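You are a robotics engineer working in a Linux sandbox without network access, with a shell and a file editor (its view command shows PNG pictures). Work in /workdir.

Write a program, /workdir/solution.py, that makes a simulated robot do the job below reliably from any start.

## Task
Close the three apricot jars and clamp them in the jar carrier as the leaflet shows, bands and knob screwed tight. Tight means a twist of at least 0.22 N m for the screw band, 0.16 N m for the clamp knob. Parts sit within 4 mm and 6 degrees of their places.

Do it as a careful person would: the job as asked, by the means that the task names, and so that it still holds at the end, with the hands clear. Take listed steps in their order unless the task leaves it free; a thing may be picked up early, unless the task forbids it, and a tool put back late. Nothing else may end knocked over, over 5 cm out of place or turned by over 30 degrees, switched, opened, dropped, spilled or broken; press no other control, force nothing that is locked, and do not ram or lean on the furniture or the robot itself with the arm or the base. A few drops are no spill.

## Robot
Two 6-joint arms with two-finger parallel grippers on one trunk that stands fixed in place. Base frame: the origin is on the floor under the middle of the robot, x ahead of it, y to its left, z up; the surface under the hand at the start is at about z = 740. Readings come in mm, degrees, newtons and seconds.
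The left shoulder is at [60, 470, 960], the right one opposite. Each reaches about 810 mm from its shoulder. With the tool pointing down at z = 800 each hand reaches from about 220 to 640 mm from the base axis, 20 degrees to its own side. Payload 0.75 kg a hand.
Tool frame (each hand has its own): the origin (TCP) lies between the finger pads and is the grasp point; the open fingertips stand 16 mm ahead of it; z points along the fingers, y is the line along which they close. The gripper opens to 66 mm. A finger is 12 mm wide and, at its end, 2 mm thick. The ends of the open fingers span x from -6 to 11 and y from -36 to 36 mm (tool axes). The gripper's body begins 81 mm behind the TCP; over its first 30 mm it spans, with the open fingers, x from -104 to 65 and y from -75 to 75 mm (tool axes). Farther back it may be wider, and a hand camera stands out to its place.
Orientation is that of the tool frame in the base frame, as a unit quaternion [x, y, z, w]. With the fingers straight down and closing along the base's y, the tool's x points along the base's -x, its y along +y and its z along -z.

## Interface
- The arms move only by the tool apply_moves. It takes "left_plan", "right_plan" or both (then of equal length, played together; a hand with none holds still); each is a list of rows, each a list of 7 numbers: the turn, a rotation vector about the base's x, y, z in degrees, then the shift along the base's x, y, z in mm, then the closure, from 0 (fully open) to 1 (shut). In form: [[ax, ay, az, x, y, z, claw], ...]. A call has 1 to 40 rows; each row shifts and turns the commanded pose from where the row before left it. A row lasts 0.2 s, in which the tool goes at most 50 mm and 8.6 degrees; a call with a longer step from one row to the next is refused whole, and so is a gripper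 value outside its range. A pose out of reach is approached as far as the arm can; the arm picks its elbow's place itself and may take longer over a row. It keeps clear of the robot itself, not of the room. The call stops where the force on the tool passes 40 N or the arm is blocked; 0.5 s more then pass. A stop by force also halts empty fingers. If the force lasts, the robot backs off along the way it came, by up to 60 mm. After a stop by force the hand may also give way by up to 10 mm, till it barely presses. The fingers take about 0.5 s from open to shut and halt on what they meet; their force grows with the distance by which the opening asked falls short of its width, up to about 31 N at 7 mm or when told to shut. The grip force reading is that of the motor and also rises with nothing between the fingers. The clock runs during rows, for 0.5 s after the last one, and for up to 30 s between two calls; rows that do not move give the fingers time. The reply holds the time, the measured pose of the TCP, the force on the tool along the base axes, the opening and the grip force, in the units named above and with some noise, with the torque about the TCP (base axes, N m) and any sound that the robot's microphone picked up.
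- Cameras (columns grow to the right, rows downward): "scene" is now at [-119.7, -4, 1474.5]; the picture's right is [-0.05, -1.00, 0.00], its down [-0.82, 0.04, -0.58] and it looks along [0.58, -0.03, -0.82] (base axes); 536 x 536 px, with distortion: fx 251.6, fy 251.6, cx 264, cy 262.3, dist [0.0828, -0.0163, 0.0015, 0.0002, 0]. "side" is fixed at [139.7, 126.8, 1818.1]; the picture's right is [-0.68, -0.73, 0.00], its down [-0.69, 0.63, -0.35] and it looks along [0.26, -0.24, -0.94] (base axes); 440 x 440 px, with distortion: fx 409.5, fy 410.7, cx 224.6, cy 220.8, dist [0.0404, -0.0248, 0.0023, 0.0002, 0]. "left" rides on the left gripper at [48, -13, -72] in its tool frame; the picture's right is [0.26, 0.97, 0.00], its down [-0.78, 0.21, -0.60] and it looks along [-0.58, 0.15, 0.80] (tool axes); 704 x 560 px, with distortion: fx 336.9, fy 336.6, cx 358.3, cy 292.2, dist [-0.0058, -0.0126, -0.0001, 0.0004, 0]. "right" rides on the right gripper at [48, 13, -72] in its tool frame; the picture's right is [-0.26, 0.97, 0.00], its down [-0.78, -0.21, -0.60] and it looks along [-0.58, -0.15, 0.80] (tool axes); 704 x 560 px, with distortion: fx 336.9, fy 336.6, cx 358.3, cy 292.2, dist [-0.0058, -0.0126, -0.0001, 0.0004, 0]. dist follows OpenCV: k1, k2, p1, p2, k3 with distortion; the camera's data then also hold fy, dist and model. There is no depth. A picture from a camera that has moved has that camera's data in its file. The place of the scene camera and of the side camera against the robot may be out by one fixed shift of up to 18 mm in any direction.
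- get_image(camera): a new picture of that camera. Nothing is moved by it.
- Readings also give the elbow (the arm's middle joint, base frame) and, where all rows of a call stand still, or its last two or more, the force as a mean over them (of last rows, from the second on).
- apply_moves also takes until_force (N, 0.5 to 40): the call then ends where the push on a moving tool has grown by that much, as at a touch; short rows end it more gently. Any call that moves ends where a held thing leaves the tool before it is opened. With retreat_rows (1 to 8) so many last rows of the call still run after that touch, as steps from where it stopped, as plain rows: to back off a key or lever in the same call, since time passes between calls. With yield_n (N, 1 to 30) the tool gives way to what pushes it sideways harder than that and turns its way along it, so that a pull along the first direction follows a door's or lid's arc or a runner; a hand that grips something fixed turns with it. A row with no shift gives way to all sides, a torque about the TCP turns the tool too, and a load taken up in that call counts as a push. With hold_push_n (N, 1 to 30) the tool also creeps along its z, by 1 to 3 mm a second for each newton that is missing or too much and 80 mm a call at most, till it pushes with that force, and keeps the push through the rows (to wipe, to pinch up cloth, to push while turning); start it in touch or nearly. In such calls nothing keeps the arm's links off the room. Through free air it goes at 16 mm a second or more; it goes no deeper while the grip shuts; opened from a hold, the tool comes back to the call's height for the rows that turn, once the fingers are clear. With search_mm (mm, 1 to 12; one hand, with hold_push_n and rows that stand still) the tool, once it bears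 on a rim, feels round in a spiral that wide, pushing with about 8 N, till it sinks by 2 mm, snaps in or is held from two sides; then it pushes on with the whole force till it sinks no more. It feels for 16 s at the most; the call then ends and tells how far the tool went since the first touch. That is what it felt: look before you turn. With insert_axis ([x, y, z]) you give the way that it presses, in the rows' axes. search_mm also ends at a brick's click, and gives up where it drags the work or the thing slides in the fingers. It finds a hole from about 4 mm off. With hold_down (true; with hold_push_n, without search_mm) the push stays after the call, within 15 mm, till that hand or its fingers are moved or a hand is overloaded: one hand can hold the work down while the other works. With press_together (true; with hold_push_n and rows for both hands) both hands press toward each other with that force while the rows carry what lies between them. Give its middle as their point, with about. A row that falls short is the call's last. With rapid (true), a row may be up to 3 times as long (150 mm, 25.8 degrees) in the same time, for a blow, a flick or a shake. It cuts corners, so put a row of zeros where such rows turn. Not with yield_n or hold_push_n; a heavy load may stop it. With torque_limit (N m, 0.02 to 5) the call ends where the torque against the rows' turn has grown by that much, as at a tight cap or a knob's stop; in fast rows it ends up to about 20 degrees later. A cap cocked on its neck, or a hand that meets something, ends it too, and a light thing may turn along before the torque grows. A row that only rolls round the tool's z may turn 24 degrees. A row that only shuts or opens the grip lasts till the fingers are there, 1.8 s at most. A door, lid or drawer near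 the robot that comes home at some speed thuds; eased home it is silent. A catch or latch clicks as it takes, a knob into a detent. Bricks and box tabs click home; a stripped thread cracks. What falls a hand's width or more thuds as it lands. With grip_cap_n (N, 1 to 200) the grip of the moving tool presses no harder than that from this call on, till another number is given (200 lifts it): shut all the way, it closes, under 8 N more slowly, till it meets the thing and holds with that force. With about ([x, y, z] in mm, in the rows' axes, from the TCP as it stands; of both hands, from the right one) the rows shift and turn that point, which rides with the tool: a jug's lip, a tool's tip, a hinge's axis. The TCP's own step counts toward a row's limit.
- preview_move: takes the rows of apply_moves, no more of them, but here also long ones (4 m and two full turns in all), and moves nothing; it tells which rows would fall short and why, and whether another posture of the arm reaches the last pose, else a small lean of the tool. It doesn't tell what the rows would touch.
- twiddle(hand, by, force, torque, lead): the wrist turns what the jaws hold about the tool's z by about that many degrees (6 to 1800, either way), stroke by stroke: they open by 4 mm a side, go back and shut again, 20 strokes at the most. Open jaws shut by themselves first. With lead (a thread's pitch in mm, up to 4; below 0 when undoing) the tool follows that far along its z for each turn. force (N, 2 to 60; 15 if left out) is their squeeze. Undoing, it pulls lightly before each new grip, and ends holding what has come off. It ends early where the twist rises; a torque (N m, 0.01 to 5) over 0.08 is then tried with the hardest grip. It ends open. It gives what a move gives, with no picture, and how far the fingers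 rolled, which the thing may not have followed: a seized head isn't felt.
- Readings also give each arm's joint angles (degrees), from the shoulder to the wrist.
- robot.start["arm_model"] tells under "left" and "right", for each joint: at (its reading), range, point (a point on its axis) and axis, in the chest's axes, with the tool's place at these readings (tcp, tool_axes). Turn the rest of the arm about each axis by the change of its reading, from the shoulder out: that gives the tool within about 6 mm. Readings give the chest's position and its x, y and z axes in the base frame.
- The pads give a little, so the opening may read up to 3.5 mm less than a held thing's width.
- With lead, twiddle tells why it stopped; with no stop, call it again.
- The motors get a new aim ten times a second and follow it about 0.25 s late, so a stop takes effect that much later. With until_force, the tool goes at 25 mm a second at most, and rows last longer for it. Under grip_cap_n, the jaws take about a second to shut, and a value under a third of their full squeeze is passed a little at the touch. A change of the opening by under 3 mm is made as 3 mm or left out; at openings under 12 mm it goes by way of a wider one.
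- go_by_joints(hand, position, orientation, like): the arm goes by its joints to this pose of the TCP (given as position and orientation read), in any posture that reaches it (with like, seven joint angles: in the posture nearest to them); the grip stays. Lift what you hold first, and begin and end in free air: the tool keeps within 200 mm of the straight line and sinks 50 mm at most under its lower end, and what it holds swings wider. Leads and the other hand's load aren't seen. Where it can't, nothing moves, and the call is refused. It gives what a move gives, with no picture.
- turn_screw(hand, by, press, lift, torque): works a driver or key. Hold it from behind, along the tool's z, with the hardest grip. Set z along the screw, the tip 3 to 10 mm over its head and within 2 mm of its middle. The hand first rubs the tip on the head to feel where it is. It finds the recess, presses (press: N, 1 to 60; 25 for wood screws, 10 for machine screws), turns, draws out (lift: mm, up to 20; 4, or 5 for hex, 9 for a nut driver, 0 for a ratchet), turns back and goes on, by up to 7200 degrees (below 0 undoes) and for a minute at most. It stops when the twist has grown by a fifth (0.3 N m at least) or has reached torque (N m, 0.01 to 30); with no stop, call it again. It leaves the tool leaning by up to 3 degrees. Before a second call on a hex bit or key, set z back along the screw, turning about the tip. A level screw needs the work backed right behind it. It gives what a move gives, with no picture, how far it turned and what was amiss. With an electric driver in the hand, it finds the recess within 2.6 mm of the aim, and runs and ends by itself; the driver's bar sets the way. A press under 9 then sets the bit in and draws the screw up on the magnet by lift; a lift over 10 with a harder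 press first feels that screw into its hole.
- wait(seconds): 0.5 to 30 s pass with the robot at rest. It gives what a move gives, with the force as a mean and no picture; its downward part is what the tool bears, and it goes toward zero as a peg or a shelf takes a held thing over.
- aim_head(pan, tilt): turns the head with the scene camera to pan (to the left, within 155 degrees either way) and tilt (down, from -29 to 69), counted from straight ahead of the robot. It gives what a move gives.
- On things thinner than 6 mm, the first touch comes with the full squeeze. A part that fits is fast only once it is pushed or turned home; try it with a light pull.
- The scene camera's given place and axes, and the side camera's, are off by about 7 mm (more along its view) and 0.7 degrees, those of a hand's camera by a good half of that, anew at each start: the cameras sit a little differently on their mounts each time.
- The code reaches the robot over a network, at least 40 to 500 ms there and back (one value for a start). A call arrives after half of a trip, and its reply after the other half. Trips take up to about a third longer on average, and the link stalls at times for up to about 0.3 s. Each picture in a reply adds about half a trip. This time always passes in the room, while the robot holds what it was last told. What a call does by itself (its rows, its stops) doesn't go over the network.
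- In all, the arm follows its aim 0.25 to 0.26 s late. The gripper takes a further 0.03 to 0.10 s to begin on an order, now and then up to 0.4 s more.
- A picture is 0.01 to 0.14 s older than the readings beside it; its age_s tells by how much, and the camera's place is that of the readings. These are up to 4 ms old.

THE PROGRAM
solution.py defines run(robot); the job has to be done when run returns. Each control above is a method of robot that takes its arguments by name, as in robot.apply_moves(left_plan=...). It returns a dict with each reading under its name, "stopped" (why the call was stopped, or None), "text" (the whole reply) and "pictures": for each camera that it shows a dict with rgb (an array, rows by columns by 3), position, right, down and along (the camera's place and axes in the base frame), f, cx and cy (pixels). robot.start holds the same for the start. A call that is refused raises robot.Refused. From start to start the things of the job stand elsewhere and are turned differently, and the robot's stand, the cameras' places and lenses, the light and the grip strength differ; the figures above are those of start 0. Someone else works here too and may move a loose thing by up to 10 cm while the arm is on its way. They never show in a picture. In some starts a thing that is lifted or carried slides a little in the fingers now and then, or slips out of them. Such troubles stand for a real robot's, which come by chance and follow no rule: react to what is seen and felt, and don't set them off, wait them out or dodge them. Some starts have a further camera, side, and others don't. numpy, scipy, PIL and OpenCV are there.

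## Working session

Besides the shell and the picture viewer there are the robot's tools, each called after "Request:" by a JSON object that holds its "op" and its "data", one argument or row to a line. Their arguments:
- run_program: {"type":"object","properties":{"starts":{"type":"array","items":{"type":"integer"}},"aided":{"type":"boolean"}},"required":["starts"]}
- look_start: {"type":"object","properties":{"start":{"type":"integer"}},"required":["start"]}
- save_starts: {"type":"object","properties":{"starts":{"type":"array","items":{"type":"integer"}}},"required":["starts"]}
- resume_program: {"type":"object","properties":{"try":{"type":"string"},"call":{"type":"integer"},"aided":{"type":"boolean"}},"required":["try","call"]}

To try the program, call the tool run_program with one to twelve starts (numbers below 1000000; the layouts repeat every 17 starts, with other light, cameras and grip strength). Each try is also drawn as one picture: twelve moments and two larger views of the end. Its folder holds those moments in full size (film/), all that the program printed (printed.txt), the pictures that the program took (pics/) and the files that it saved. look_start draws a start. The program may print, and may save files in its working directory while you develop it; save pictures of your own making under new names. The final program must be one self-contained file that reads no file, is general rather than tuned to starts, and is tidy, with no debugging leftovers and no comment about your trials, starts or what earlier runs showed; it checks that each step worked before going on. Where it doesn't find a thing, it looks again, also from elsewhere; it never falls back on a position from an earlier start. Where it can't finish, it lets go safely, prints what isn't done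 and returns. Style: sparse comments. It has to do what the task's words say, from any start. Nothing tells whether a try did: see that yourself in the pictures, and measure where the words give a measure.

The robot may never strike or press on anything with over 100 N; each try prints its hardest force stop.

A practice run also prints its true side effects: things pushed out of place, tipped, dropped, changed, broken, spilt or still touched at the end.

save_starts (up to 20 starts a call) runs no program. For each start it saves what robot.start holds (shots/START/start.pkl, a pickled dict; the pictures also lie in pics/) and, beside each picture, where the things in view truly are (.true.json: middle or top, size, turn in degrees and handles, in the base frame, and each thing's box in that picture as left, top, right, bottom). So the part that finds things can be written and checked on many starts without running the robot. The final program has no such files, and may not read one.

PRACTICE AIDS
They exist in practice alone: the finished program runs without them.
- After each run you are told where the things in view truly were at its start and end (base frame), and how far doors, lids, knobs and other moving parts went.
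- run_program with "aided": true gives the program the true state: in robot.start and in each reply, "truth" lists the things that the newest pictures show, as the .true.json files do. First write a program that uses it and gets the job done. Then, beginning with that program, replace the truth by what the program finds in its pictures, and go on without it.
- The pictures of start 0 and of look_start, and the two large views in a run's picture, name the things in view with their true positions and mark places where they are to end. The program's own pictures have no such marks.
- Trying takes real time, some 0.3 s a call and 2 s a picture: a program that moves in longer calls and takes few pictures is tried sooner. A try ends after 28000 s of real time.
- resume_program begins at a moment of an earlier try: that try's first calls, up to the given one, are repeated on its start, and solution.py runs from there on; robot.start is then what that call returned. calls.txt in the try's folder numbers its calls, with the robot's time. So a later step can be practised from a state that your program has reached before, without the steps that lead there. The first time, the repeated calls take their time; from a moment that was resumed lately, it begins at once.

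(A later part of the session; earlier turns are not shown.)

```bash
cd /workdir; cat src/f_job.py
```

```text
STATION = np.array([304., 0, TABLE])    # both arms reach all wells here
HOLDS = (('left', -115), ('left', -98), ('right', 98))    # for each well, the hand that holds its jar and its heading
SITE = [(STATION, 103), (STATION + [100, 0, 0], 22)]    # places and radii; behind a full carrier no hand gets in
KEEP_FREE = SITE + [(STATION + well - back * heading(way), 30)
                    for well, (_, way) in zip(WELLS, HOLDS) for back in (90, 125, 160)]
SURVEY = [(240, 505, -5, 0), (440, 485, 10, -5), (550, 430, -45, 10), (535, 230, -50, 15),
          (360, 315, 15, -5), (400, 195, -20, -5), (255, 90, -10, 0)]    # x, y, yaw, lean of the left hand

# How far over its seat a part comes to rest when it is set on, and how much higher it first meets the rim.
RESTS = {'jar': (0, 16), 'lid': (0, 6), 'band': (6, 11), 'star': (0, 24), 'knob': (6.5, 1.5)}
FEELS = [np.zeros(3), *(1.5 * heading(np.array([0., 180, 60, 240, 120, 300]))), *(3 * heading(np.arange(0., 360, 45)))]
Thread = namedtuple('Thread', 'pitch stroke most needed aim')
THREADS = {'band': Thread(4, 112, 1100, .22, .35), 'knob': Thread(1.25, 272, 3000, .16, .29)}

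ON_TABLE, IN_PLACE = (5, 2.5, 0), (2.5, 2.5, 2)    # spreads of a guess


class Job:
    def __init__(self, robot):
        self.link = Link(robot)
        self.hands = {side: Hand(self.link, side) for side in HANDS}
        self.things = []       # what stands on the table, apart from the carrier
        self.carrier = None    # its frame, with x toward the first well
        self.fitted = []       # (kind, well)
        self.sightings = []
        self.holder = None
        self.surveys = 0

    # Looking

    def use(self, hand):
        for other in self.hands.values():
            if other is not hand and other is not self.holder:
                other.park()
        return hand

    def survey(self):
        """Views of the whole table, each time from somewhat other places."""
        views, sway = [], heading(137. * self.surveys) * (self.surveys > 0)
        self.surveys += 1
        for hand in self.hands.values():
            side = np.sign(self.use(hand).arm.shoulder[1])
            hand.grip(66)
            for x, y, yaw, lean in SURVEY:
                plain = pose(downward(side * yaw, lean), [x, side * y, TABLE + 330])
                swayed = pose(downward(side * yaw + 15 * sway[0], lean), plain[:3, 3] + 20 * sway)
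                hand.travel(swayed if hand.arm.reaches(swayed) else plain)
                views.append(hand.look())
        return views

    def assembly(self):
        return [Thing('carrier', self.carrier)] + [Thing(kind, self.seat(kind, well)) for kind, well in self.fitted]

    def note(self, view, hidden=()):
        """Adds what the view shows to what is known."""
        for thing in spot([view], [*self.assembly(), *hidden]):
            if all(other.kind == thing.kind for other in self.things if overlap(other, thing)):
                self.things = [other for other in self.things if not overlap(other, thing)] + [thing]

    def take_stock(self):
        views = self.survey()
        self.place_carrier(find_carrier(views, self.fitted, yaw_of(self.carrier) if self.fitted else 0))
        if not self.sightings:
            self.calibrate()
        self.things, counted = [], [kind for kind, _ in self.fitted]
        for thing in spot([self.hands[view.side].placed(view) for view in views], self.assembly()):
            counted.append(thing.kind.split()[-1])
            if counted.count(counted[-1]) <= SHAPES[thing.kind].count:
                self.things.append(thing)

    def place_carrier(self, frame):
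        if frame is None:
            raise Trouble('the carrier is not where it was')
        near = yaw_of(self.carrier) if self.fitted else 0
        self.carrier = upright([*frame[:2, 3], TABLE], near + wrap(yaw_of(frame) - near, 120))

    def calibrate(self):
        """Both hands look at the dots in the wells from many sides."""
        group, middle = [], self.carrier[:3, 3]
        for hand in self.hands.values():
            self.use(hand).rise()
            for goal in viewpoints(hand.arm, middle):
                hand.move(goal)
                view = hand.look()
                if found := match_dots(view, middle):
                    group.append((view, *found))
        if len(group) < 5:
            raise Trouble('the wells of the carrier were not seen')
        arms = {side: hand.arm for side, hand in self.hands.items()}
        self.place_carrier(calibrate(arms, self.sightings + [group]))
        self.sightings.append(group)

    def seat(self, kind, well):
        return self.carrier @ seat_of(kind, well)

    def yaw_over(self, hand, well):
        """Over a well, the fingers stand clear of the post."""
        straight = bearing(self.carrier[:3, 3] - hand.arm.shoulder)
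        return straight if well is None else straight + wrap(yaw_of(self.carrier) + 120 * well - straight, 180)

    def inspect(self, hand, well):
        """A view from over the well or the post, which also brings the carrier's pose up to date."""
        self.use(hand).grip(66)
        foot = self.seat('jar', well)[:3, 3]
        hand.travel(pose(downward(self.yaw_over(hand, well)), [*foot[:2], carry_height()]))
        view = hand.look()
        self.place_carrier(measure_carrier(view, self.carrier, self.fitted))
        return view

    def regard(self, hand):
        """Brings the grip up to date; tells whether the load is held well."""
        load = hand.load if hand.load.kind == 'carrier' else measure_load(hand.look(), hand.load)
        hand.load = load or hand.load
        return load is not None and abs(hand.width - SHAPES[load.kind].width) < 3.5

    def check_grip(self, hand):
        if not self.regard(hand):
            raise Trouble(f'the {hand.load.kind} is not held as it should be')

    # Handling things on the table

    def around(self, thing):
        """All that stands in the way of a hand that goes for the thing."""
        others = [other for other in self.things if thing.kind != other.kind or gap(other.frame, thing.frame) > 25]
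        return others + self.assembly() * (thing.kind != 'carrier')

    def plan(self, thing, hands=None):
        hands = hands or self.hands.values()
        grasp = best_grasp(hands, thing, self.around(thing))
        if grasp.room < 3 and grasp.blocker is not None and any(grasp.blocker is other for other in self.things):
            blocker = grasp.blocker
            way = [(thing.frame[:3, 3] - back * heading(grasp.yaw), 80) for back in (0, 80, 160)]
            self.shift(blocker, best_grasp(self.hands.values(), blocker, self.around(blocker)), way)
            grasp = best_grasp(hands, thing, self.around(thing))
        return grasp

    def grab(self, thing, grasp):
        kind, hand = thing.kind, self.use(grasp.hand)
        hand.grip(SHAPES[kind].opening)
        hand.travel(hand.over(hover_pose(kind, grasp.over(thing))))
        self.note(hand.look())
        thing = next((other for other in self.things if other.kind == kind and overlap(other, thing)), thing)
        hover, points = hover_pose(kind, grasp.over(thing)), gripper(SHAPES[kind].opening)
        if clearance(apply(hover, points), self.around(thing))[0] < 2:
            raise Trouble(f'there is no room over the {kind}')
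        hand.move(hover, speed=20.)
        if kind == 'carrier':
            frame = measure_carrier(hand.look(), thing.frame, self.fitted)
        else:
            frame = measure(hand.look(), kind, thing.frame, ON_TABLE)
        if frame is None:
            raise Trouble(f'the {kind} is not where it was')
        goal = grasp.over(Thing(kind, frame))
        if clearance(apply(goal, points), self.around(thing))[0] < 0:
            raise Trouble(f'there is no room around the {kind}')
        self.seize(hand, kind, frame, goal)
        self.things = [other for other in self.things if gap(other.frame, frame) > 25]

    def pick(self, thing, grasp):
        self.grab(thing, grasp)
        grasp.hand.rise()
        self.check_grip(grasp.hand)

    def seize(self, hand, kind, frame, goal):
        shape, opening = SHAPES[kind], hand.width
        above = shifted(goal, UP * (shape.height - shape.grip + 23))
        hand.move(above, speed=12.)
        hand.settle(above, 1.2, 2.5, 1.5)
        hand.move(goal, speed=6.)
        hand.settle(goal, 1., 1.2, 1.)
        grip = np.linalg.inv(hand.tool) @ frame
        if abs(hand.grip() - shape.width) > 3:
            hand.release(opening)
            raise Trouble(f'the fingers missed the {kind}')
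        grip[1, 3] = 0
        hand.load = Thing(kind, grip)

    def touch_down(self, hand, foot, yaw, lean):
        """Lowers the load from a little over the table; tells how high it came to rest."""
        self.regard(hand)
        goal = holding_pose(hand.load.frame, foot - 3 * UP, yaw, lean)
        above = shifted(goal, UP * (20 if hand.load.kind == 'carrier' else 12))
        hand.move(above, speed=8.)
        hand.settle(above, 1.5, 3, 1.)
        return hand.lower(goal) - 3

    def leave(self, hand):
        kind, grip = hand.load
        thing = Thing(kind, on_table(hand.tool @ grip))
        hand.release(SHAPES[kind].opening)
        hand.rise()
        return thing

    def put_aside(self, hand, avoid=()):
        """Sets the load down on a free spot; a fallen jar is stood up, or turned so that this can be done next."""
        if hand.load.kind == 'fallen jar' and 0 < lean_of(hand.load.frame @ LYING) < 78:
            hand.load = Thing('jar', hand.load.frame @ LYING)
        kind, avoid = hand.load.kind, [*KEEP_FREE, *avoid]
        swing, lean = 40 * (kind == 'fallen jar'), lean_of(hand.load.frame)
        for highest in (6, 6, 15, 15):
            held = Thing(kind, hand.tool @ hand.load.frame)
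            foot = free_spot(hand, held, swing, lean, self.things + self.assembly(), avoid)
            yaw = bearing(foot - hand.arm.shoulder) + swing
            hand.travel(hand.over(holding_pose(hand.load.frame, foot + 25 * heading(yaw), yaw, lean)))
            view = hand.look()
            hand.load = measure_load(view, hand.load) or hand.load
            self.note(view, [Thing(kind, view.tool @ hand.load.frame)])
            if not self.within([(foot, SHAPES[kind].radius + 12)]):
                hand.travel(holding_pose(hand.load.frame, foot + 22 * UP, yaw, lean))
                if self.touch_down(hand, foot, yaw, lean) < highest:
                    self.things.append(self.leave(hand))
                    return self.things[-1]
            avoid.append((foot, 10))
        raise Trouble(f'there is no room to set the {kind} down')

    def shift(self, thing, grasp, avoid=()):
        self.pick(thing, grasp)
        return self.put_aside(grasp.hand, avoid)

    def within(self, zones):
        return [thing for thing in self.things if in_zones(thing.frame[:3, 3], SHAPES[thing.kind].radius, zones)]

    def clear(self, zones):
        while found := self.within(zones):
            thing = max(found, key=lambda thing: SHAPES[thing.kind].height)
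            self.shift(thing, self.plan(thing), zones)

    def nearest_hand(self, thing):
        return min(self.hands.values(), key=lambda hand: flat(thing.frame[:3, 3] - hand.arm.shoulder))

    def fetch(self, kind):
        """The handiest thing of a kind, brought to where a hand can take it from straight above."""
        found = [thing for thing in self.things if thing.kind.endswith(kind)]
        if not found:
            raise Trouble(f'no {kind} was found')
        thing = min(found, key=lambda thing: flat(thing.frame[:3, 3] - self.nearest_hand(thing).arm.shoulder))
        for _ in range(4):
            grasp = self.plan(thing)
            if thing.kind == kind and not grasp.lean:
                return thing, grasp
            thing = self.shift(thing, grasp)
            if thing.kind == kind:
                return thing, best_grasp([grasp.hand], thing, self.around(thing), [0])
        raise Trouble(f'the {kind} could not be stood up')

    def carry_carrier(self):
        """Far out, the carrier is too heavy for the arm, which first draws it in over the table."""
        place, carrier = self.carrier[:3, 3], Thing('carrier', self.carrier)
        hand = self.nearest_hand(carrier)
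        slide = heading(bearing(hand.arm.shoulder - place)) * max(flat(place - hand.arm.shoulder) - 590, 0)
        self.clear([*SITE, (place + slide / 2, 98), (place + slide, 98)])
        grasp = self.plan(carrier, [hand])
        self.grab(carrier, grasp)
        hand.move(shifted(hand.tool, slide + 5 * UP), speed=8.)
        self.land_carrier(hand, grasp.lean)
        return hand

    def land_carrier(self, hand, lean):
        yaw = bearing(STATION - hand.arm.shoulder)
        hand.travel(holding_pose(hand.load.frame, STATION + 22 * UP, yaw, lean))
        self.touch_down(hand, STATION, yaw, lean)
        self.place_carrier(self.leave(hand).frame)

    def turn_carrier(self):
        self.clear(SITE)
        carrier = Thing('carrier', self.carrier)
        grasp = best_grasp(self.hands.values(), carrier, self.around(carrier), [0])
        hand, straight = grasp.hand, bearing(STATION - grasp.hand.arm.shoulder)
        self.grab(carrier, grasp._replace(yaw=straight))
        yaw = straight - yaw_of(self.carrier)
        hand.move(shifted(hand.tool, 35 * UP), holding_pose(hand.load.frame, STATION + 30 * UP, yaw), speed=8.)
        self.touch_down(hand, STATION, yaw, 0)
        self.place_carrier(self.leave(hand).frame)
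        return hand

    def station_carrier(self):
        """Brings the carrier to where both hands reach its wells, with one well straight ahead."""
        for _ in range(5):
            slack, off = 2 if self.fitted else 1, flat(self.carrier[:3, 3] - STATION)
            if off < 6 * slack and abs(yaw_of(self.carrier)) < 5 * slack:
                return self.clear(SITE[1:])
            self.inspect(self.carry_carrier() if off > 20 else self.turn_carrier(), None)
        raise Trouble('the carrier could not be brought within reach of both hands')

    # Putting together

    def is_seated(self, frame, kind, well, over=0):
        seat = shifted(self.seat(kind, well), UP * over)
        if frame is None or gap(frame, seat) > 5.5 or not -6 < frame[2, 3] - seat[2, 3] < 3.2 or tilt_of(frame) > 5:
            return False
        return kind != 'star' or abs(wrap(yaw_of(frame) - yaw_of(seat), 120)) < 3

    def find_in_carrier(self, hand, kind, well, over=0):
        view = self.inspect(hand, well)
        return measure(view, kind, shifted(self.seat(kind, well), UP * over), IN_PLACE)

    def aim(self, hand, well, foot, roll=0.):
        """The tool's pose that stands its load on this foot."""
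        (kind, grip), yaw = hand.load, self.yaw_over(hand, well) + roll
        if kind == 'star':
            yaw += wrap(yaw_of(self.carrier) - yaw_of(holding_pose(grip, foot, yaw) @ grip), 120)
        return holding_pose(grip, foot, yaw)

    def offer(self, hand, well, foot):
        """Brings the load over its place."""
        rim = foot + UP * RESTS[hand.load.kind][1]
        hand.travel(hand.over(self.aim(hand, well, rim + 45 * UP)))
        frame = measure_carrier(hand.look(), self.carrier, self.fitted, hand.load)
        if frame is None or gap(frame, self.carrier) > 3 or abs(wrap(yaw_of(frame) - yaw_of(self.carrier))) > 3:
            raise Trouble('the carrier is not where it was')
        for height in (45, 8):
            hand.move(self.aim(hand, well, rim + height * UP), speed=12.)
            self.check_grip(hand)

    def set_on(self, hand, well, foot):
        kind = hand.load.kind
        depth = RESTS[kind][1]
        highest = depth + 2 if kind == 'lid' else 3.5
        for offset in FEELS:
            aim = self.aim(hand, well, foot + offset, THREADS[kind].stroke / 2 if kind == 'knob' else 0)
            hand.settle(shifted(aim, UP * (depth + 4)))
            height = hand.lower(aim)
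            for _ in range(3):
                if kind != 'lid' and 2.5 < height < depth + 3:
                    hand.wiggle()
                    height = hand.lower(aim)
            if height >= highest and self.regard(hand):
                height = (hand.tool @ hand.load.frame)[2, 3] - foot[2]
            if height < highest and (kind != 'knob' or self.start_thread(hand)):
                return
        raise Trouble(f'the {kind} did not go on')

    def put_on(self, hand, well, below):
        kind = hand.load.kind
        foot = np.r_[below[:2, 3], TABLE + SEAT[kind] + RESTS[kind][0]]
        self.offer(hand, well, foot)
        self.set_on(hand, well, foot)
        hand.release(SHAPES[kind].width + 12)
        self.fitted.append((kind, well))
        hand.rise()

    def take_off(self, hand, kind, well, frame):
        hand.grip(SHAPES[kind].width + 12)
        self.seize(hand, kind, frame, grasp_pose(kind, frame[:3, 3], self.yaw_over(hand, well), 0))
        self.fitted.remove((kind, well))
        hand.rise()

    def fit(self, kind, well=None, hand=None):
        """Sets a part on, unless it is there, and makes sure that it sits; gives its frame."""
        self.station_carrier()
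        hand, below = hand or self.hands['left'], self.seat(kind, well)
        if (kind, well) not in self.fitted:
            thing, grasp = self.fetch(kind)
            hand = grasp.hand
            if kind == 'band':
                below = self.fit('lid', well, hand)
            else:
                self.inspect(hand, well)
                below = self.seat(kind, well)
            self.pick(thing, grasp)
            self.put_on(hand, well, below)
        for tries in range(3):
            frame = self.find_in_carrier(hand, kind, well, RESTS[kind][0])
            if self.is_seated(frame, kind, well, RESTS[kind][0]):
                return frame
            if frame is None:
                self.fitted.remove((kind, well))
            if frame is None or kind == 'knob' or tries == 2:
                raise Trouble(f'the {kind} does not sit in its place')
            self.take_off(hand, kind, well, frame)
            self.put_on(hand, well, below)

    def hold_jar(self, well):
        side, way = HOLDS[well]
        hand, forward = self.use(self.hands[side]), heading(way + yaw_of(self.carrier))
        goal = pose(downward(bearing(forward), 84), self.seat('jar', well)[:3, 3] + 57 * UP - 6 * forward)
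        hand.grip(66)
        hand.park()
        hand.jump(shifted(goal, 140 * UP - 70 * forward), 60 * np.sign(hand.arm.shoulder[1]) * np.eye(6)[3])
        self.holder = hand
        hand.move(shifted(goal, 15 * UP - 70 * forward), shifted(goal, -45 * forward), speed=15.)
        hand.settle(shifted(goal, -45 * forward), 1, 2, 1.5)
        hand.move(goal, speed=8.)
        hand.settle(goal, 1, 2, 1.5)
        if abs(hand.grip() - SHAPES['jar'].width) > 3:
            raise Trouble('the fingers missed the jar')
        hand.send([hand.bearing_down(0)])
        return self.hands[HANDS[1 - HANDS.index(side)]]

    def free_jar(self):
        hand, self.holder = self.holder, None
        hand.release(66)
        back = shifted(hand.tool, -70 * heading(bearing(hand.tool[:3, 2])))
        hand.move(shifted(back, 15 * UP), raised(back, TABLE + 215), speed=15.)
        hand.park()

    def stroke(self, hand, thread, running):
        """Turns clockwise under a light push; tells how far, and the twist beyond that of the free thread."""
        first = hand.angles[5]
        try:
            hand.roll(thread.stroke, hand.bearing_down(3), step=7.5, torque_limit=.18)
            doubt = 0
        except Stopped:
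            doubt = 9
        twist = hand.twist - np.median(running)
        for count in range(22):
            if count and twist >= thread.aim or twist < .14 and count >= doubt:
                break
            hand.roll(max(1.2, -twist / STIFFNESS[5]) if twist < thread.aim else 0, hand.command, rest=2)
            twist = hand.twist - np.median(running)
        if twist < .14:
            running.append(hand.twist)
        return hand.angles[5] - first, twist

    def start_thread(self, hand):
        """Turns the knob and tries it with a light pull."""
        done, _ = self.stroke(hand, THREADS['knob'], [.05])
        height = hand.tool[2, 3]
        hand.send([hand.bearing_down(-4)], rest=2)
        if hand.tool[2, 3] - height < 2.2:
            return True
        hand.move(shifted(hand.tool, 5 * UP), speed=8.)
        hand.roll(-done, hand.command)
        return False

    def tighten(self, kind, well=None):
        self.station_carrier()
        self.clear(KEEP_FREE)
        shape, thread = SHAPES[kind], THREADS[kind]
        held = 1 if well is None else well
        self.inspect(self.hands[HOLDS[held][0]], None)
        hand = self.hold_jar(held)
        frame = self.find_in_carrier(hand, kind, well, 4)
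        if frame is None:
            raise Trouble(f'the {kind} is not in its place')
        middle = self.yaw_over(hand, well)
        goal = grasp_pose(kind, frame[:3, 3], middle + thread.stroke / 2, 0)
        opening, running, turned, twist = shape.width + 10, [.05], 0, 0
        hand.travel(shifted(goal, 28 * UP))
        hand.settle(shifted(goal, 28 * UP), 1, 2, 1)
        while twist < thread.needed + .04:
            if turned > thread.most:
                raise Trouble(f'the {kind} does not get tight')
            hand.settle(goal, .8, 1.5, 1)
            if abs(hand.grip() - shape.width) > 3:
                raise Trouble(f'the fingers missed the {kind}')
            done, twist = self.stroke(hand, thread, running)
            hand.release(opening)
            turned += done
            if twist < thread.needed + .04:
                hand.roll(-done, hand.bearing_down(0))
                goal[2, 3] = max(goal[2, 3] - thread.pitch * done / 360, TABLE + SEAT[kind] + shape.grip)
        hand.rise()
        hand.park()
        self.free_jar()
        if not self.is_seated(self.find_in_carrier(hand, kind, well), kind, well):
            raise Trouble(f'the {kind} is tight but not down in its place')

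    def let_go(self):
        for hand in self.hands.values():
            if hand is not self.holder and not hand.parked:
                if hand.load and hand.grip() > EMPTY:
                    if hand.load.kind == 'carrier':
                        self.land_carrier(hand, lean_of(hand.load.frame))
                    else:
                        self.put_aside(hand)
                hand.release(hand.width + 12)
                hand.park()
        if self.holder:
            self.free_jar()

    def prepare(self):
        if self.carrier is None:
            self.take_stock()
        self.station_carrier()
        self.calibrate()

    def steps(self):
        yield 'setting up the carrier', self.prepare, ()
        for kind in ('jar', 'lid', 'band'):
            for well in range(3):
                yield f'setting on {kind} {well + 1}', self.fit, (kind, well)
        for well in range(3):
            yield f'tightening band {well + 1}', self.tighten, ('band', well)
        yield 'setting on the star', self.fit, ('star',)
        yield 'setting on the knob', self.fit, ('knob',)
        yield 'tightening the knob', self.tighten, ('knob',)


def run(robot):
    job = Job(robot)
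    steps, failures, lost = list(job.steps()), 0, False
    while steps and failures < 6:
        name, step, arguments = steps[0]
        try:
            if lost:
                job.let_go()
                job.take_stock()
            step(*arguments)
            steps, failures, lost = steps[1:], 0, False
        except Trouble as trouble:
            print(f'{name}: {trouble}')
            failures, lost = failures + 1, True
    for _ in range(3):
        try:
            job.let_go()
            break
        except Trouble as trouble:
            print(f'letting go: {trouble}')
    print('Not done: ' + ', '.join(name for name, _, _ in steps) if steps else 'The jars are closed and clamped.')
```

```bash
cd /workdir; cat src/d_sight.py
```

```text
BASE = 172, 838    # the front and the top of the robot's base


def finger(opening, depths):
    """The corners of a finger's sections at these places along the tool's z."""
    back, front, inner, outer = (np.interp(depths, [-75, -55, -45, -20, 0, 16], sizes) for sizes in (
        [-24, -25, -31, -19, -10, -6], [19, 22, 29, 18, 12, 11], [8, 6, 5, 3, 1, 0], [27, 27, 27, 19, 10, 3]))
    return np.array([np.c_[x, opening / 2 + y, depths] for x in (back, 0 * back, front) for y in (inner, outer)])


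@lru_cache(maxsize=1)
def finger_mask(view):
    mask = np.zeros(view.rgb.shape[:2], np.uint8)
    for span in ([16., 0], [0., -20], [-20., -45], [-45., -62]):
        for side in (1, -1):
            corners = apply(view.tool, finger(view.width, np.array(span)).reshape(-1, 3) * [1, side, 1])
            cv2.fillConvexPoly(mask, cv2.convexHull(view.project(corners).round().astype(np.int32)), 1)
    return cv2.dilate(mask, np.ones((3, 3))) > 0


def ramp(values, low, high):
    return np.clip((values - low) / (high - low), 0, 1)


def over_table(places):
    return (places[..., 0] > 200) & (places[..., 0] < 770) & (np.abs(places[..., 1]) < 660)


def table_colour(view, rgb):
    """The colour that the table, the bluest thing there, has or would have at each pixel."""
    small = cv2.resize(rgb, None, fx=1 / 8, fy=1 / 8, interpolation=cv2.INTER_AREA)
    pixels = np.dstack(np.indices(small.shape[:2])[::-1]) * 8 + 4
    table, blueness = ~finger_mask(view)[4::8, 4::8], np.log(small[..., 2] / small[..., 0])
    for likely in (small[..., 1] > 45, over_table(view.on_plane(pixels, TABLE).reshape(small.shape))):
        if np.sum(table & likely) >= 30:
            table &= likely
    for level in (.85, .5):
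        table &= np.abs(blueness - np.quantile(blueness[table], level, method='nearest')) < .11
    layers = np.dstack([small, np.ones_like(blueness)]) * table[..., None]
    sums = cv2.GaussianBlur(layers, (0, 0), 5) + .01 * layers.mean((0, 1))
    return cv2.resize(sums[..., :3] / sums[..., 3:], rgb.shape[1::-1])


@lru_cache(maxsize=1)
def analyse(view):
    """The slopes of brightness and warmth, and how much each pixel looks like each kind of thing."""
    rgb = cv2.GaussianBlur(view.rgb.astype(np.float32), (0, 0), .9) + 4
    table = table_colour(view, rgb)
    layers = np.dstack([rgb.mean(2), rgb[..., 0] - np.median(table[::8, ::8, 0] / table[::8, ::8, 2]) * rgb[..., 2]])
    scale = 8 * (cv2.GaussianBlur(layers[..., 0], (0, 0), 6) + 21)
    relative = np.log(rgb / table)
    light, warmth = relative.mean(2), relative[..., 0] - relative[..., 2]
    golden = ramp(warmth, .45, .7) * ramp(light, -1.5, -1.1)
    grey = ramp(warmth, .08, .18) * ramp(warmth, .7, .5) * ramp(light, -.9, -.6)
    return {'slopes': np.dstack([cv2.Sobel(layers, -1, 1, 0), cv2.Sobel(layers, -1, 0, 1)]) / scale[..., None],
            'jar': golden, 'fallen jar': golden, 'band': golden, 'star': grey, 'carrier': grey + golden,
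            'lid': grey * (1 + ramp(light, -.05, .15)) / 2, 'knob': ramp(light, -.3, -.8) * (1 - golden),
            'table': ramp(np.abs(warmth), .2, .1) * ramp(light, -1, -.7)}


# An edge is a row of place, direction, outward direction and cue. A cue holds the weights of brightness and warmth
# inside the edge, and whether their signs count.
ANY, WARM, DARK, BRIGHT = (1, 1, 0), (0, 1.5, 1), (-1, 0, 1), (1, 0, 1)


def edge_rows(places, directions, outward, cue):
    return np.hstack(np.broadcast_arrays(places, directions, outward, cue))


def ring(radius, z, cue, count=48, lobes=0.):
    angles = np.arange(count) * 360. / count
    out, wave = heading(angles), np.radians(8 * angles)[:, None]
    return edge_rows((radius + lobes * np.cos(wave)) * out + z * UP,
                     (radius * heading(angles + 90) - 8 * lobes * np.sin(wave) * out) * 2 * np.pi / count, out, cue)


def line(start, end, outward, cue, count=8):
    return edge_rows(np.linspace(start, end, count), (end - start) / count, outward, cue)


def contour(eye, radius, low, high, cue, count=48, lobes=0., ends=(1, 1)):
    """The outline of an upright cylinder as it is seen from the eye."""
    parts = [np.zeros((0, 12))]
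    for z, cap in np.array([(low, -1), (high, 1)])[np.flatnonzero(ends)]:
        rim = ring(radius, z, cue, count, lobes)
        rim = rim[(rim[:, 6:9] @ eye > radius) != (cap * (eye[2] - z) > 0)]
        parts.append(rim + cap * np.eye(12)[8])
    if flat(eye) > radius and high - low > 11:
        for side in (-1, 1):
            out = heading(bearing(eye) + side * np.degrees(np.arccos(radius / flat(eye))))
            parts.append(line(radius * out + low * UP, radius * out + high * UP, out, cue, int((high - low) / 5) + 2))
    return np.vstack(parts)


def jar_edges(eye):
    syrup = ring(19.2, 80, WARM) if eye[2] > 110 else contour(eye, 19.2, 79, 80, WARM, ends=(0, 1))
    return [syrup, contour(eye, 25.3, 4.5, 66, WARM, ends=(1, 0)),
            contour(eye, 28, 1, 67, ANY, ends=(1, 0)), contour(eye, 22.9, 77.5, 89, ANY, 32, ends=(0, 1))]


def star_edges(_):
    parts = [ring(11.9, 15.7, ANY, 32), ring(4.68, 15.7, ANY, 24)]
    for angle in (0., 120., 240.):
        out, side = heading(angle), heading(angle + 90)
        root, tip = 16 * out + 3 * UP, 79.5 * out + 3 * UP
        parts += [line(root + 8.75 * way, tip - 3 * out + 8.75 * way, way, ANY) for way in (side, -side)]
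        parts.append(line(tip - 5 * side, tip + 5 * side, out, ANY, 3))
    return parts


def carrier_edges(eye):
    plate = contour(eye, 87.8, -.7, 5.5, WARM, 120)
    plate = plate[~is_hidden(eye, plate[:, :3], [Thing('well', pose(place=well)) for well in WELLS])]
    rim, dot = np.vstack([ring(30.8, 23, DARK, 24), ring(32.6, 23, BRIGHT, 24)]), ring(2.15, 8, DARK, 4)
    at_rim = DOTS + (eye - DOTS) * 16 / (eye[2] - 8)
    return [plate, ring(3.4, 131.3, ANY, 12), contour(eye, 3.9, 20, 128, ANY, ends=(0, 0)),
            *(rim + np.r_[place, np.zeros(9)] for place in WELLS),
            *(dot + np.r_[place, np.zeros(9)] for place in DOTS[flat(at_rim - WELLS.repeat(19, 0)) < 27])]


EDGES = {
    'carrier': carrier_edges,
    'jar': jar_edges,
    'lid': lambda eye: [contour(eye, 22.5, 8.5, 12.7, ANY, 64)],
    'band': lambda eye: [ring(26.9, 20, ANY), ring(17.85, 20, ANY)],
    'star': star_edges,
    'knob': lambda eye: [contour(eye, 16.75, 18.3, 28.2, DARK, 80, .55)],
}
SOLIDS = {'jar': (28, 1, 88), 'lid': (21.5, 1, 12), 'band': (26, 1, 19), 'star': (11, 1, 15), 'knob': (16, 17, 26),
          'well': (33, 5, 24), 'arm': (10, -3, 0)}    # radius, bottom and top of what blocks the sight


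def is_hidden(eye, places, things):
    """Which places have one of the things between them and the eye."""
    hidden = np.zeros(len(places), bool)
    for kind, frame in things:
        if kind in SOLIDS:
            radius, low, high = SOLIDS[kind]
            start, ends = apply(np.linalg.inv(frame), eye), apply(np.linalg.inv(frame), places)
            rays = ends - start
            rises = np.where(rays[:, 2] == 0, 1e-9, rays[:, 2])
            first, last = np.sort(([[low], [high]] - start[2]) / rises, 0).clip(0, 1)
            nearest = np.clip(-rays[:, :2] @ start[:2] / (flat(rays) ** 2 + 1e-9), first, last)
            hidden |= (first < last) & (flat(start + nearest[:, None] * rays) < radius)
    return hidden


def in_sight(view, places, blockers):
    pixels = view.project(places).round().astype(int)
    seen = np.all((pixels > 4) & (pixels < np.array(view.rgb.shape[1::-1]) - 5), 1)
    seen[seen] = ~finger_mask(view)[tuple(pixels[seen].T[::-1])] & ~is_hidden(view.pose[:3, 3], places[seen], blockers)
    return seen


def visible_edges(view, parts, frame, blockers):
    """Places, pixels, outward normals, cues and lengths of the edges in sight; the parts are given in the frame."""
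    eye, found = view.pose[:3, 3], []
    things = [Thing(kind, frame @ local) for kind, local in parts]
    for thing in things:
        rows = np.vstack(EDGES[thing.kind](apply(np.linalg.inv(thing.frame), eye)))
        rows[:, :9] = (rows[:, :9].reshape(-1, 3) @ thing.frame[:3, :3].T).reshape(-1, 9)
        rows[:, :3] += thing.frame[:3, 3]
        others = [other for other in things + blockers if other is not thing or thing.kind == 'star']
        found.append(rows[in_sight(view, rows[:, :3], others)])
    places, directions, outward, cues = np.split(np.vstack(found), 4, 1)
    pixels = view.project(places)
    normals = (view.project(places + .01 * directions) - pixels) @ [[0, 1], [-1, 0]]
    normals *= np.sign(np.sum(normals * (view.project(places + outward) - pixels), 1))[:, None]
    lengths = flat(normals) + 1e-9
    return places, pixels, normals / lengths[:, None], cues, lengths


def edge_strength(slopes, pixels, normals, cues):
    """How well the picture shows each edge at each of its pixels."""
    found = cv2.remap(slopes, pixels.astype(np.float32), None, cv2.INTER_LINEAR)
    x, y = normals.T[..., None, None]
    across, along = (np.where(cues[:, 2:], np.sum(part * cues[:, None, :2], -1), flat(part))
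                     for part in (-found[..., :2] * x - found[..., 2:] * y, found[..., :2] * y - found[..., 2:] * x))
    return np.maximum(across - .5 * np.abs(along), 0)


class EdgeFit:
    """Matches the edges of some parts to a view; a change is a shift and a turn of their guessed frame."""

    def __init__(self, view, parts, guess, spread, blockers):
        self.view, self.parts, self.guess, self.blockers = view, parts, guess, list(blockers)
        self.slopes = analyse(view)['slopes']
        self.spread = np.array(spread, float)[[0, 0, 1, 2, 2, 3]] + 1e-3
        self.pivot = apply(guess @ parts[0].frame, UP * SHAPES[parts[0].kind].height * .7)

    def frame(self, change):
        return pose(turn(change[3:]), self.pivot + change[:3]) @ shifted(self.guess, -self.pivot)

    def sample(self, change):
        places, pixels, normals, cues, lengths = visible_edges(self.view, self.parts, self.frame(change), self.blockers)
        if len(pixels) < 15:
            raise LookupError
        steps = [*np.eye(3), *(np.cross(np.radians(axis), places - self.pivot - change[:3]) for axis in np.eye(3))]
        motion = np.stack([self.view.project(places + step) - pixels for step in steps], -1)
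        return pixels, normals, cues, lengths / lengths.sum(), motion

    def search(self):
        """The best change on a coarse grid."""
        pixels, normals, cues, weights, motion = self.sample(np.zeros(6))
        blurred = cv2.GaussianBlur(self.slopes, (0, 0), 1.6)
        pace = 2.1 / np.maximum(np.sqrt(np.mean(np.einsum('ni,nij->nj', normals, motion) ** 2, 0)), 1e-3)
        counts = (3 * self.spread / pace).astype(int) * [1, 1, 1, 0, 0, 1]
        grid = np.stack(np.meshgrid(*[np.arange(-n, n + 1) * step for n, step in zip(counts, pace)]), -1).reshape(-1, 6)
        grid, scores = grid[np.linalg.norm(grid / self.spread, axis=1) < 3.2], []
        for part in np.array_split(grid, len(grid) * len(pixels) // 100000 + 1):
            strength = edge_strength(blurred, pixels[:, None] + part @ motion.transpose(0, 2, 1), normals, cues)
            scores.append(weights @ (strength / (strength + .015)) - .006 * np.sum((part / self.spread) ** 2, 1))
        return grid[np.argmax(np.concatenate(scores))]

    def refine(self, change, reaches):
        """Draws the edges to the nearest ones in the picture; gives a score, the share that is seen and the frame."""
        for reach in reaches:
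            pixels, normals, cues, weights, motion = self.sample(change)
            offsets, motion = np.linspace(-reach, reach, 33), np.einsum('ni,nij->nj', normals, motion)
            strength = edge_strength(self.slopes, pixels[:, None] + offsets[:, None] * normals[:, None], normals, cues)
            peaks = strength * (strength >= ndimage.maximum_filter1d(strength, 3, 1))
            peaks[:, [0, -1]] = 0
            best = np.argmax(peaks / (peaks + .02) * np.exp(-.5 * (offsets / reach) ** 2), 1)
            peaks, misses = peaks[np.arange(len(best)), best], offsets[best]
            for _ in range(4):
                trust = weights * len(weights) / 2 * peaks / (peaks + .02) / (1 + (3 * misses / reach) ** 2)
                step = np.linalg.solve(motion.T * trust @ motion + np.diag(self.spread ** -2),
                                       motion.T * trust @ offsets[best] - change / self.spread ** 2)
                misses = offsets[best] - motion @ step
            change = change + step
        score = weights @ (peaks / (peaks + .01) * np.exp(-.5 * misses ** 2))
        support = weights @ ((peaks > .0086) & (np.abs(misses) < 1.3))
        return score - .004 * np.sum((change / self.spread) ** 2), support, self.frame(change)


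def fit_edges(view, parts, guess, spread, blockers=()):
    """The frame near the guess whose edges match the picture, and the share of them that is seen."""
    fit = EdgeFit(view, parts, guess, spread, blockers)
    sight = np.r_[fit.pivot - view.pose[:3, 3], 0, 0, 0]
    try:
        change = fit.search()
        results = [fit.refine(change, (8, 6, 4, 3, 2, 2))]
        if spread[1] > 2:    # edges that run side by side also match at wrong distances
            starts = [np.zeros(6), *(change + sight / np.linalg.norm(sight) * step for step in (-8, -4, 0, 4))]
            results += [fit.refine(start, (4, 3, 3, 2, 2)) for start in starts]
    except LookupError:
        return guess, 0.
    _, support, frame = max(results, key=lambda result: result[0])
    return frame, support


def circles(*sizes):
    return np.vstack([radius * heading(np.arange(0., 360, 20)) + z * UP for radius, z in sizes])


LYING = pose(turn([0, 90, 0]), [-48, 0, 28])    # a fallen jar, in the frame under its middle


def model(kind):
    return [Thing('jar', LYING) if kind == 'fallen jar' else Thing(kind, np.eye(4))]


# Points of a thing that show its colour, points around it that show the table, the share of its edges that has to be
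# seen from far and from near, and the turns in which it is sought.
Looks = namedtuple('Looks', 'own around far near yaws')
LOOKS = {
    'jar': Looks(circles((18, 12), (12, 40), (17, 70)), circles((40, 10), (38, 70)), .4, .45, [0]),
    'fallen jar': Looks(box((-35, 19), (-18, 18), (28, 28), step=9), circles((40, 28)) * [1.5, 1, 1],
                        .5, .58, range(0, 360, 15)),
    'lid': Looks(circles((9, 13), (18, 13)), circles((32, 6)), .65, .55, [0]),
    'band': Looks(circles((22.4, 20)), circles((38, 10)), .8, .7, [0]),
    'knob': Looks(circles((7, 28), (13, 25)), circles((27, 18)), .5, .45, [0]),
    'star': Looks(np.vstack([reach * WELLS + 3 * UP for reach in np.linspace(.35, 1.4, 8)]),
                  np.vstack([reach * WELLS @ turn(UP * side) for reach in (.7, 1.3) for side in (-60, -30, 30)]),
                  .7, .6, range(0, 120, 10)),
}
GRID = np.dstack(np.broadcast_arrays(*np.ogrid[140:840:3., -740:740:3.], TABLE))


def share(view, layer, places, blockers=()):
    """How much the places in sight look like the layer."""
    pixels = view.project(places[in_sight(view, places, blockers)]).round().astype(int)
    return analyse(view)[layer][tuple(pixels.T[::-1])].sum() / max(len(pixels), .25 * len(places))


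def fit_thing(view, kind, guess, spread, blockers=()):
    """A spread tells how far the guess may be off: sideways and up in mm, and its tilt in degrees."""
    return fit_edges(view, model(kind), guess, (*spread, 12 if kind == 'knob' else 4), blockers)


def both_ways(kind, frame):
    return [frame, frame @ upright([-8, 0, 0], 180)] if kind == 'fallen jar' else [frame]


def measure(view, kind, guess, spread):
    """The frame of a thing that is near the guess, or None."""
    frame, support = max((fit_thing(view, kind, way, spread) for way in both_ways(kind, guess)), key=lambda fit: fit[1])
    return frame if support > LOOKS[kind].near and share(view, kind, apply(frame, LOOKS[kind].own)) > .2 else None


def measure_load(view, load):
    """The load with the grip that the view shows, in which it may have slid down; None if it is not seen."""
    fits = []
    for drop in np.arange(0, SHAPES[load.kind].height / 2.5, 6):
        fits.append(fit_thing(view, load.kind, shifted(view.tool @ load.frame, -UP * drop), (3, 3, 3)))
        if fits[-1][1] > .75:
            break
    frame, support = max(fits, key=lambda fit: fit[1])
    return Thing(load.kind, np.linalg.inv(view.tool) @ frame) if support > LOOKS[load.kind].near else None


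def top_view(view, layer, z, unseen):
    pixels = view.project(GRID + z * UP).astype(np.float32)
    layer = np.where(finger_mask(view), np.float32(unseen), layer)
    return cv2.remap(layer, pixels, None, cv2.INTER_LINEAR, borderValue=unseen)


def match_points(view, layer, points, yaws, unseen):
    """For each turn and each place of the grid, how much these points around it look like the layer."""
    scores = np.zeros((len(yaws), *GRID.shape[:2]), np.float32)
    for z in np.unique(points[:, 2]):
        plane = top_view(view, analyse(view)[layer], z, unseen)
        for score, yaw in zip(scores, yaws):
            kernel, cells = np.zeros((61, 61), np.float32), points[points[:, 2] == z] @ turn(-UP * yaw) / 3 + 30.5
            np.add.at(kernel, tuple(cells.astype(int).T[:2]), 1 / len(points))
            score += cv2.filter2D(plane, -1, kernel)
    return scores


def candidates(view, kind):
    own, around, *_, yaws = LOOKS[kind]
    scores = match_points(view, kind, own, yaws, .2) ** 2 * match_points(view, 'table', around, yaws, .6)
    near = flat(GRID - view.pose[:3, 3]) < 1.3 * (view.pose[2, 3] - TABLE)
    best = cv2.GaussianBlur(scores.max(0), (0, 0), 1.2) * over_table(GRID) * near
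    for row, column in np.argwhere((best > .35) & (best == ndimage.maximum_filter(best, 17))):
        yield from both_ways(kind, upright(GRID[row, column], yaws[scores[:, row, column].argmax()]))


def overlap(thing, other):
    """Whether two finds cannot both be there."""
    cores = [apply(frame, box((-20, 16), (0, 0), (0, 0)) if kind == 'fallen jar' else [0 * UP])
             for kind, frame in (thing, other)]
    reach = sum({'star': 14, 'fallen jar': 25}.get(kind, .9 * SHAPES[kind].radius) for kind, _ in (thing, other))
    return flat(cores[0][:, None] - cores[1]).min() < (80 if thing.kind == other.kind == 'star' else reach)


def finds_in(view, known):
    for kind, looks in LOOKS.items():
        for guess in candidates(view, kind):
            frame, match = fit_thing(view, kind, guess, (3, 1, 0), known)
            own, itself = apply(frame, looks.own), [Thing(part, frame @ local) for part, local in model(kind)]
            match *= share(view, kind, own, known) * in_sight(view, own, known).mean()
            apart = share(view, 'table', apply(frame, looks.around), itself)
            thing = Thing(kind, on_table(frame))
            if match > looks.far and apart > .62 and not any(overlap(thing, other) for other in known):
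                yield match, thing


def spot(views, known):
    """The things on the table that the views show beside the known ones, the surest first."""
    def votes(find):
        kind, frame = find[1]
        return sum(match ** 3 for match, other in finds if other.kind == kind and gap(other.frame, frame) < 18
                   and (kind != 'fallen jar' or other.frame[:3, 0] @ frame[:3, 0] > .9)), find[0]

    finds, things = [find for view in views for find in finds_in(view, known)], []
    for _, thing in sorted(finds, key=votes, reverse=True):
        if not any(overlap(thing, other) for other in things):
            things.append(thing)
    return things


def seat_of(kind, well):
    """A part's place in the carrier's frame."""
    return pose(place=UP * SEAT[kind] + (0 if well is None else WELLS[well]))


def measure_carrier(view, guess, fitted, load=None):
    blockers = [Thing(kind, guess @ seat_of(kind, well)) for kind, well in fitted]
    blockers += [Thing(load.kind, view.tool @ load.frame)] if load else []
    blockers += [Thing('arm', frame @ pose(place=place))
                 for kind, frame in blockers if kind == 'star' for place in LOOKS[kind].own]
    for yaw in (0, 10, -10, 20, -20):
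        frame, support = fit_edges(view, model('carrier'), guess @ upright(0 * UP, yaw), (4, 1.5, .4, 2), blockers)
        if support > .55:
            return frame
    return None


def find_carrier(views, fitted, yaw):
    """The widest thing on the table, turned so that its wells and what stands in them match."""
    sums = sum(np.array([top_view(view, layer, 6, 0) for layer in (analyse(view)['carrier'], np.float32(1))])
               / np.linalg.norm(GRID - view.pose[:3, 3], axis=2) ** 4 for view in views)
    disc = cv2.getStructuringElement(cv2.MORPH_ELLIPSE, (59, 59))
    cover = cv2.filter2D(sums[0] / (sums[1] + 1e-13) * over_table(GRID), -1, disc / disc.sum())
    if cover.max() < .5:
        raise Trouble('the carrier was not found')
    middle = GRID.reshape(-1, 3)[cover.argmax()]
    view = max(views, key=lambda view: in_sight(view, middle + DOTS, []).mean() - flat(middle - view.pose[:3, 3]) / 1e3)
    parts = model('carrier') + [Thing(kind, seat_of(kind, well)) for kind, well in fitted]
    fits = [fit_edges(view, parts, upright(middle, yaw + more), (4, 2, 0, 2)) for more in range(-60, 60, 10)]
    return max(fits, key=lambda fit: fit[1])[0]
```

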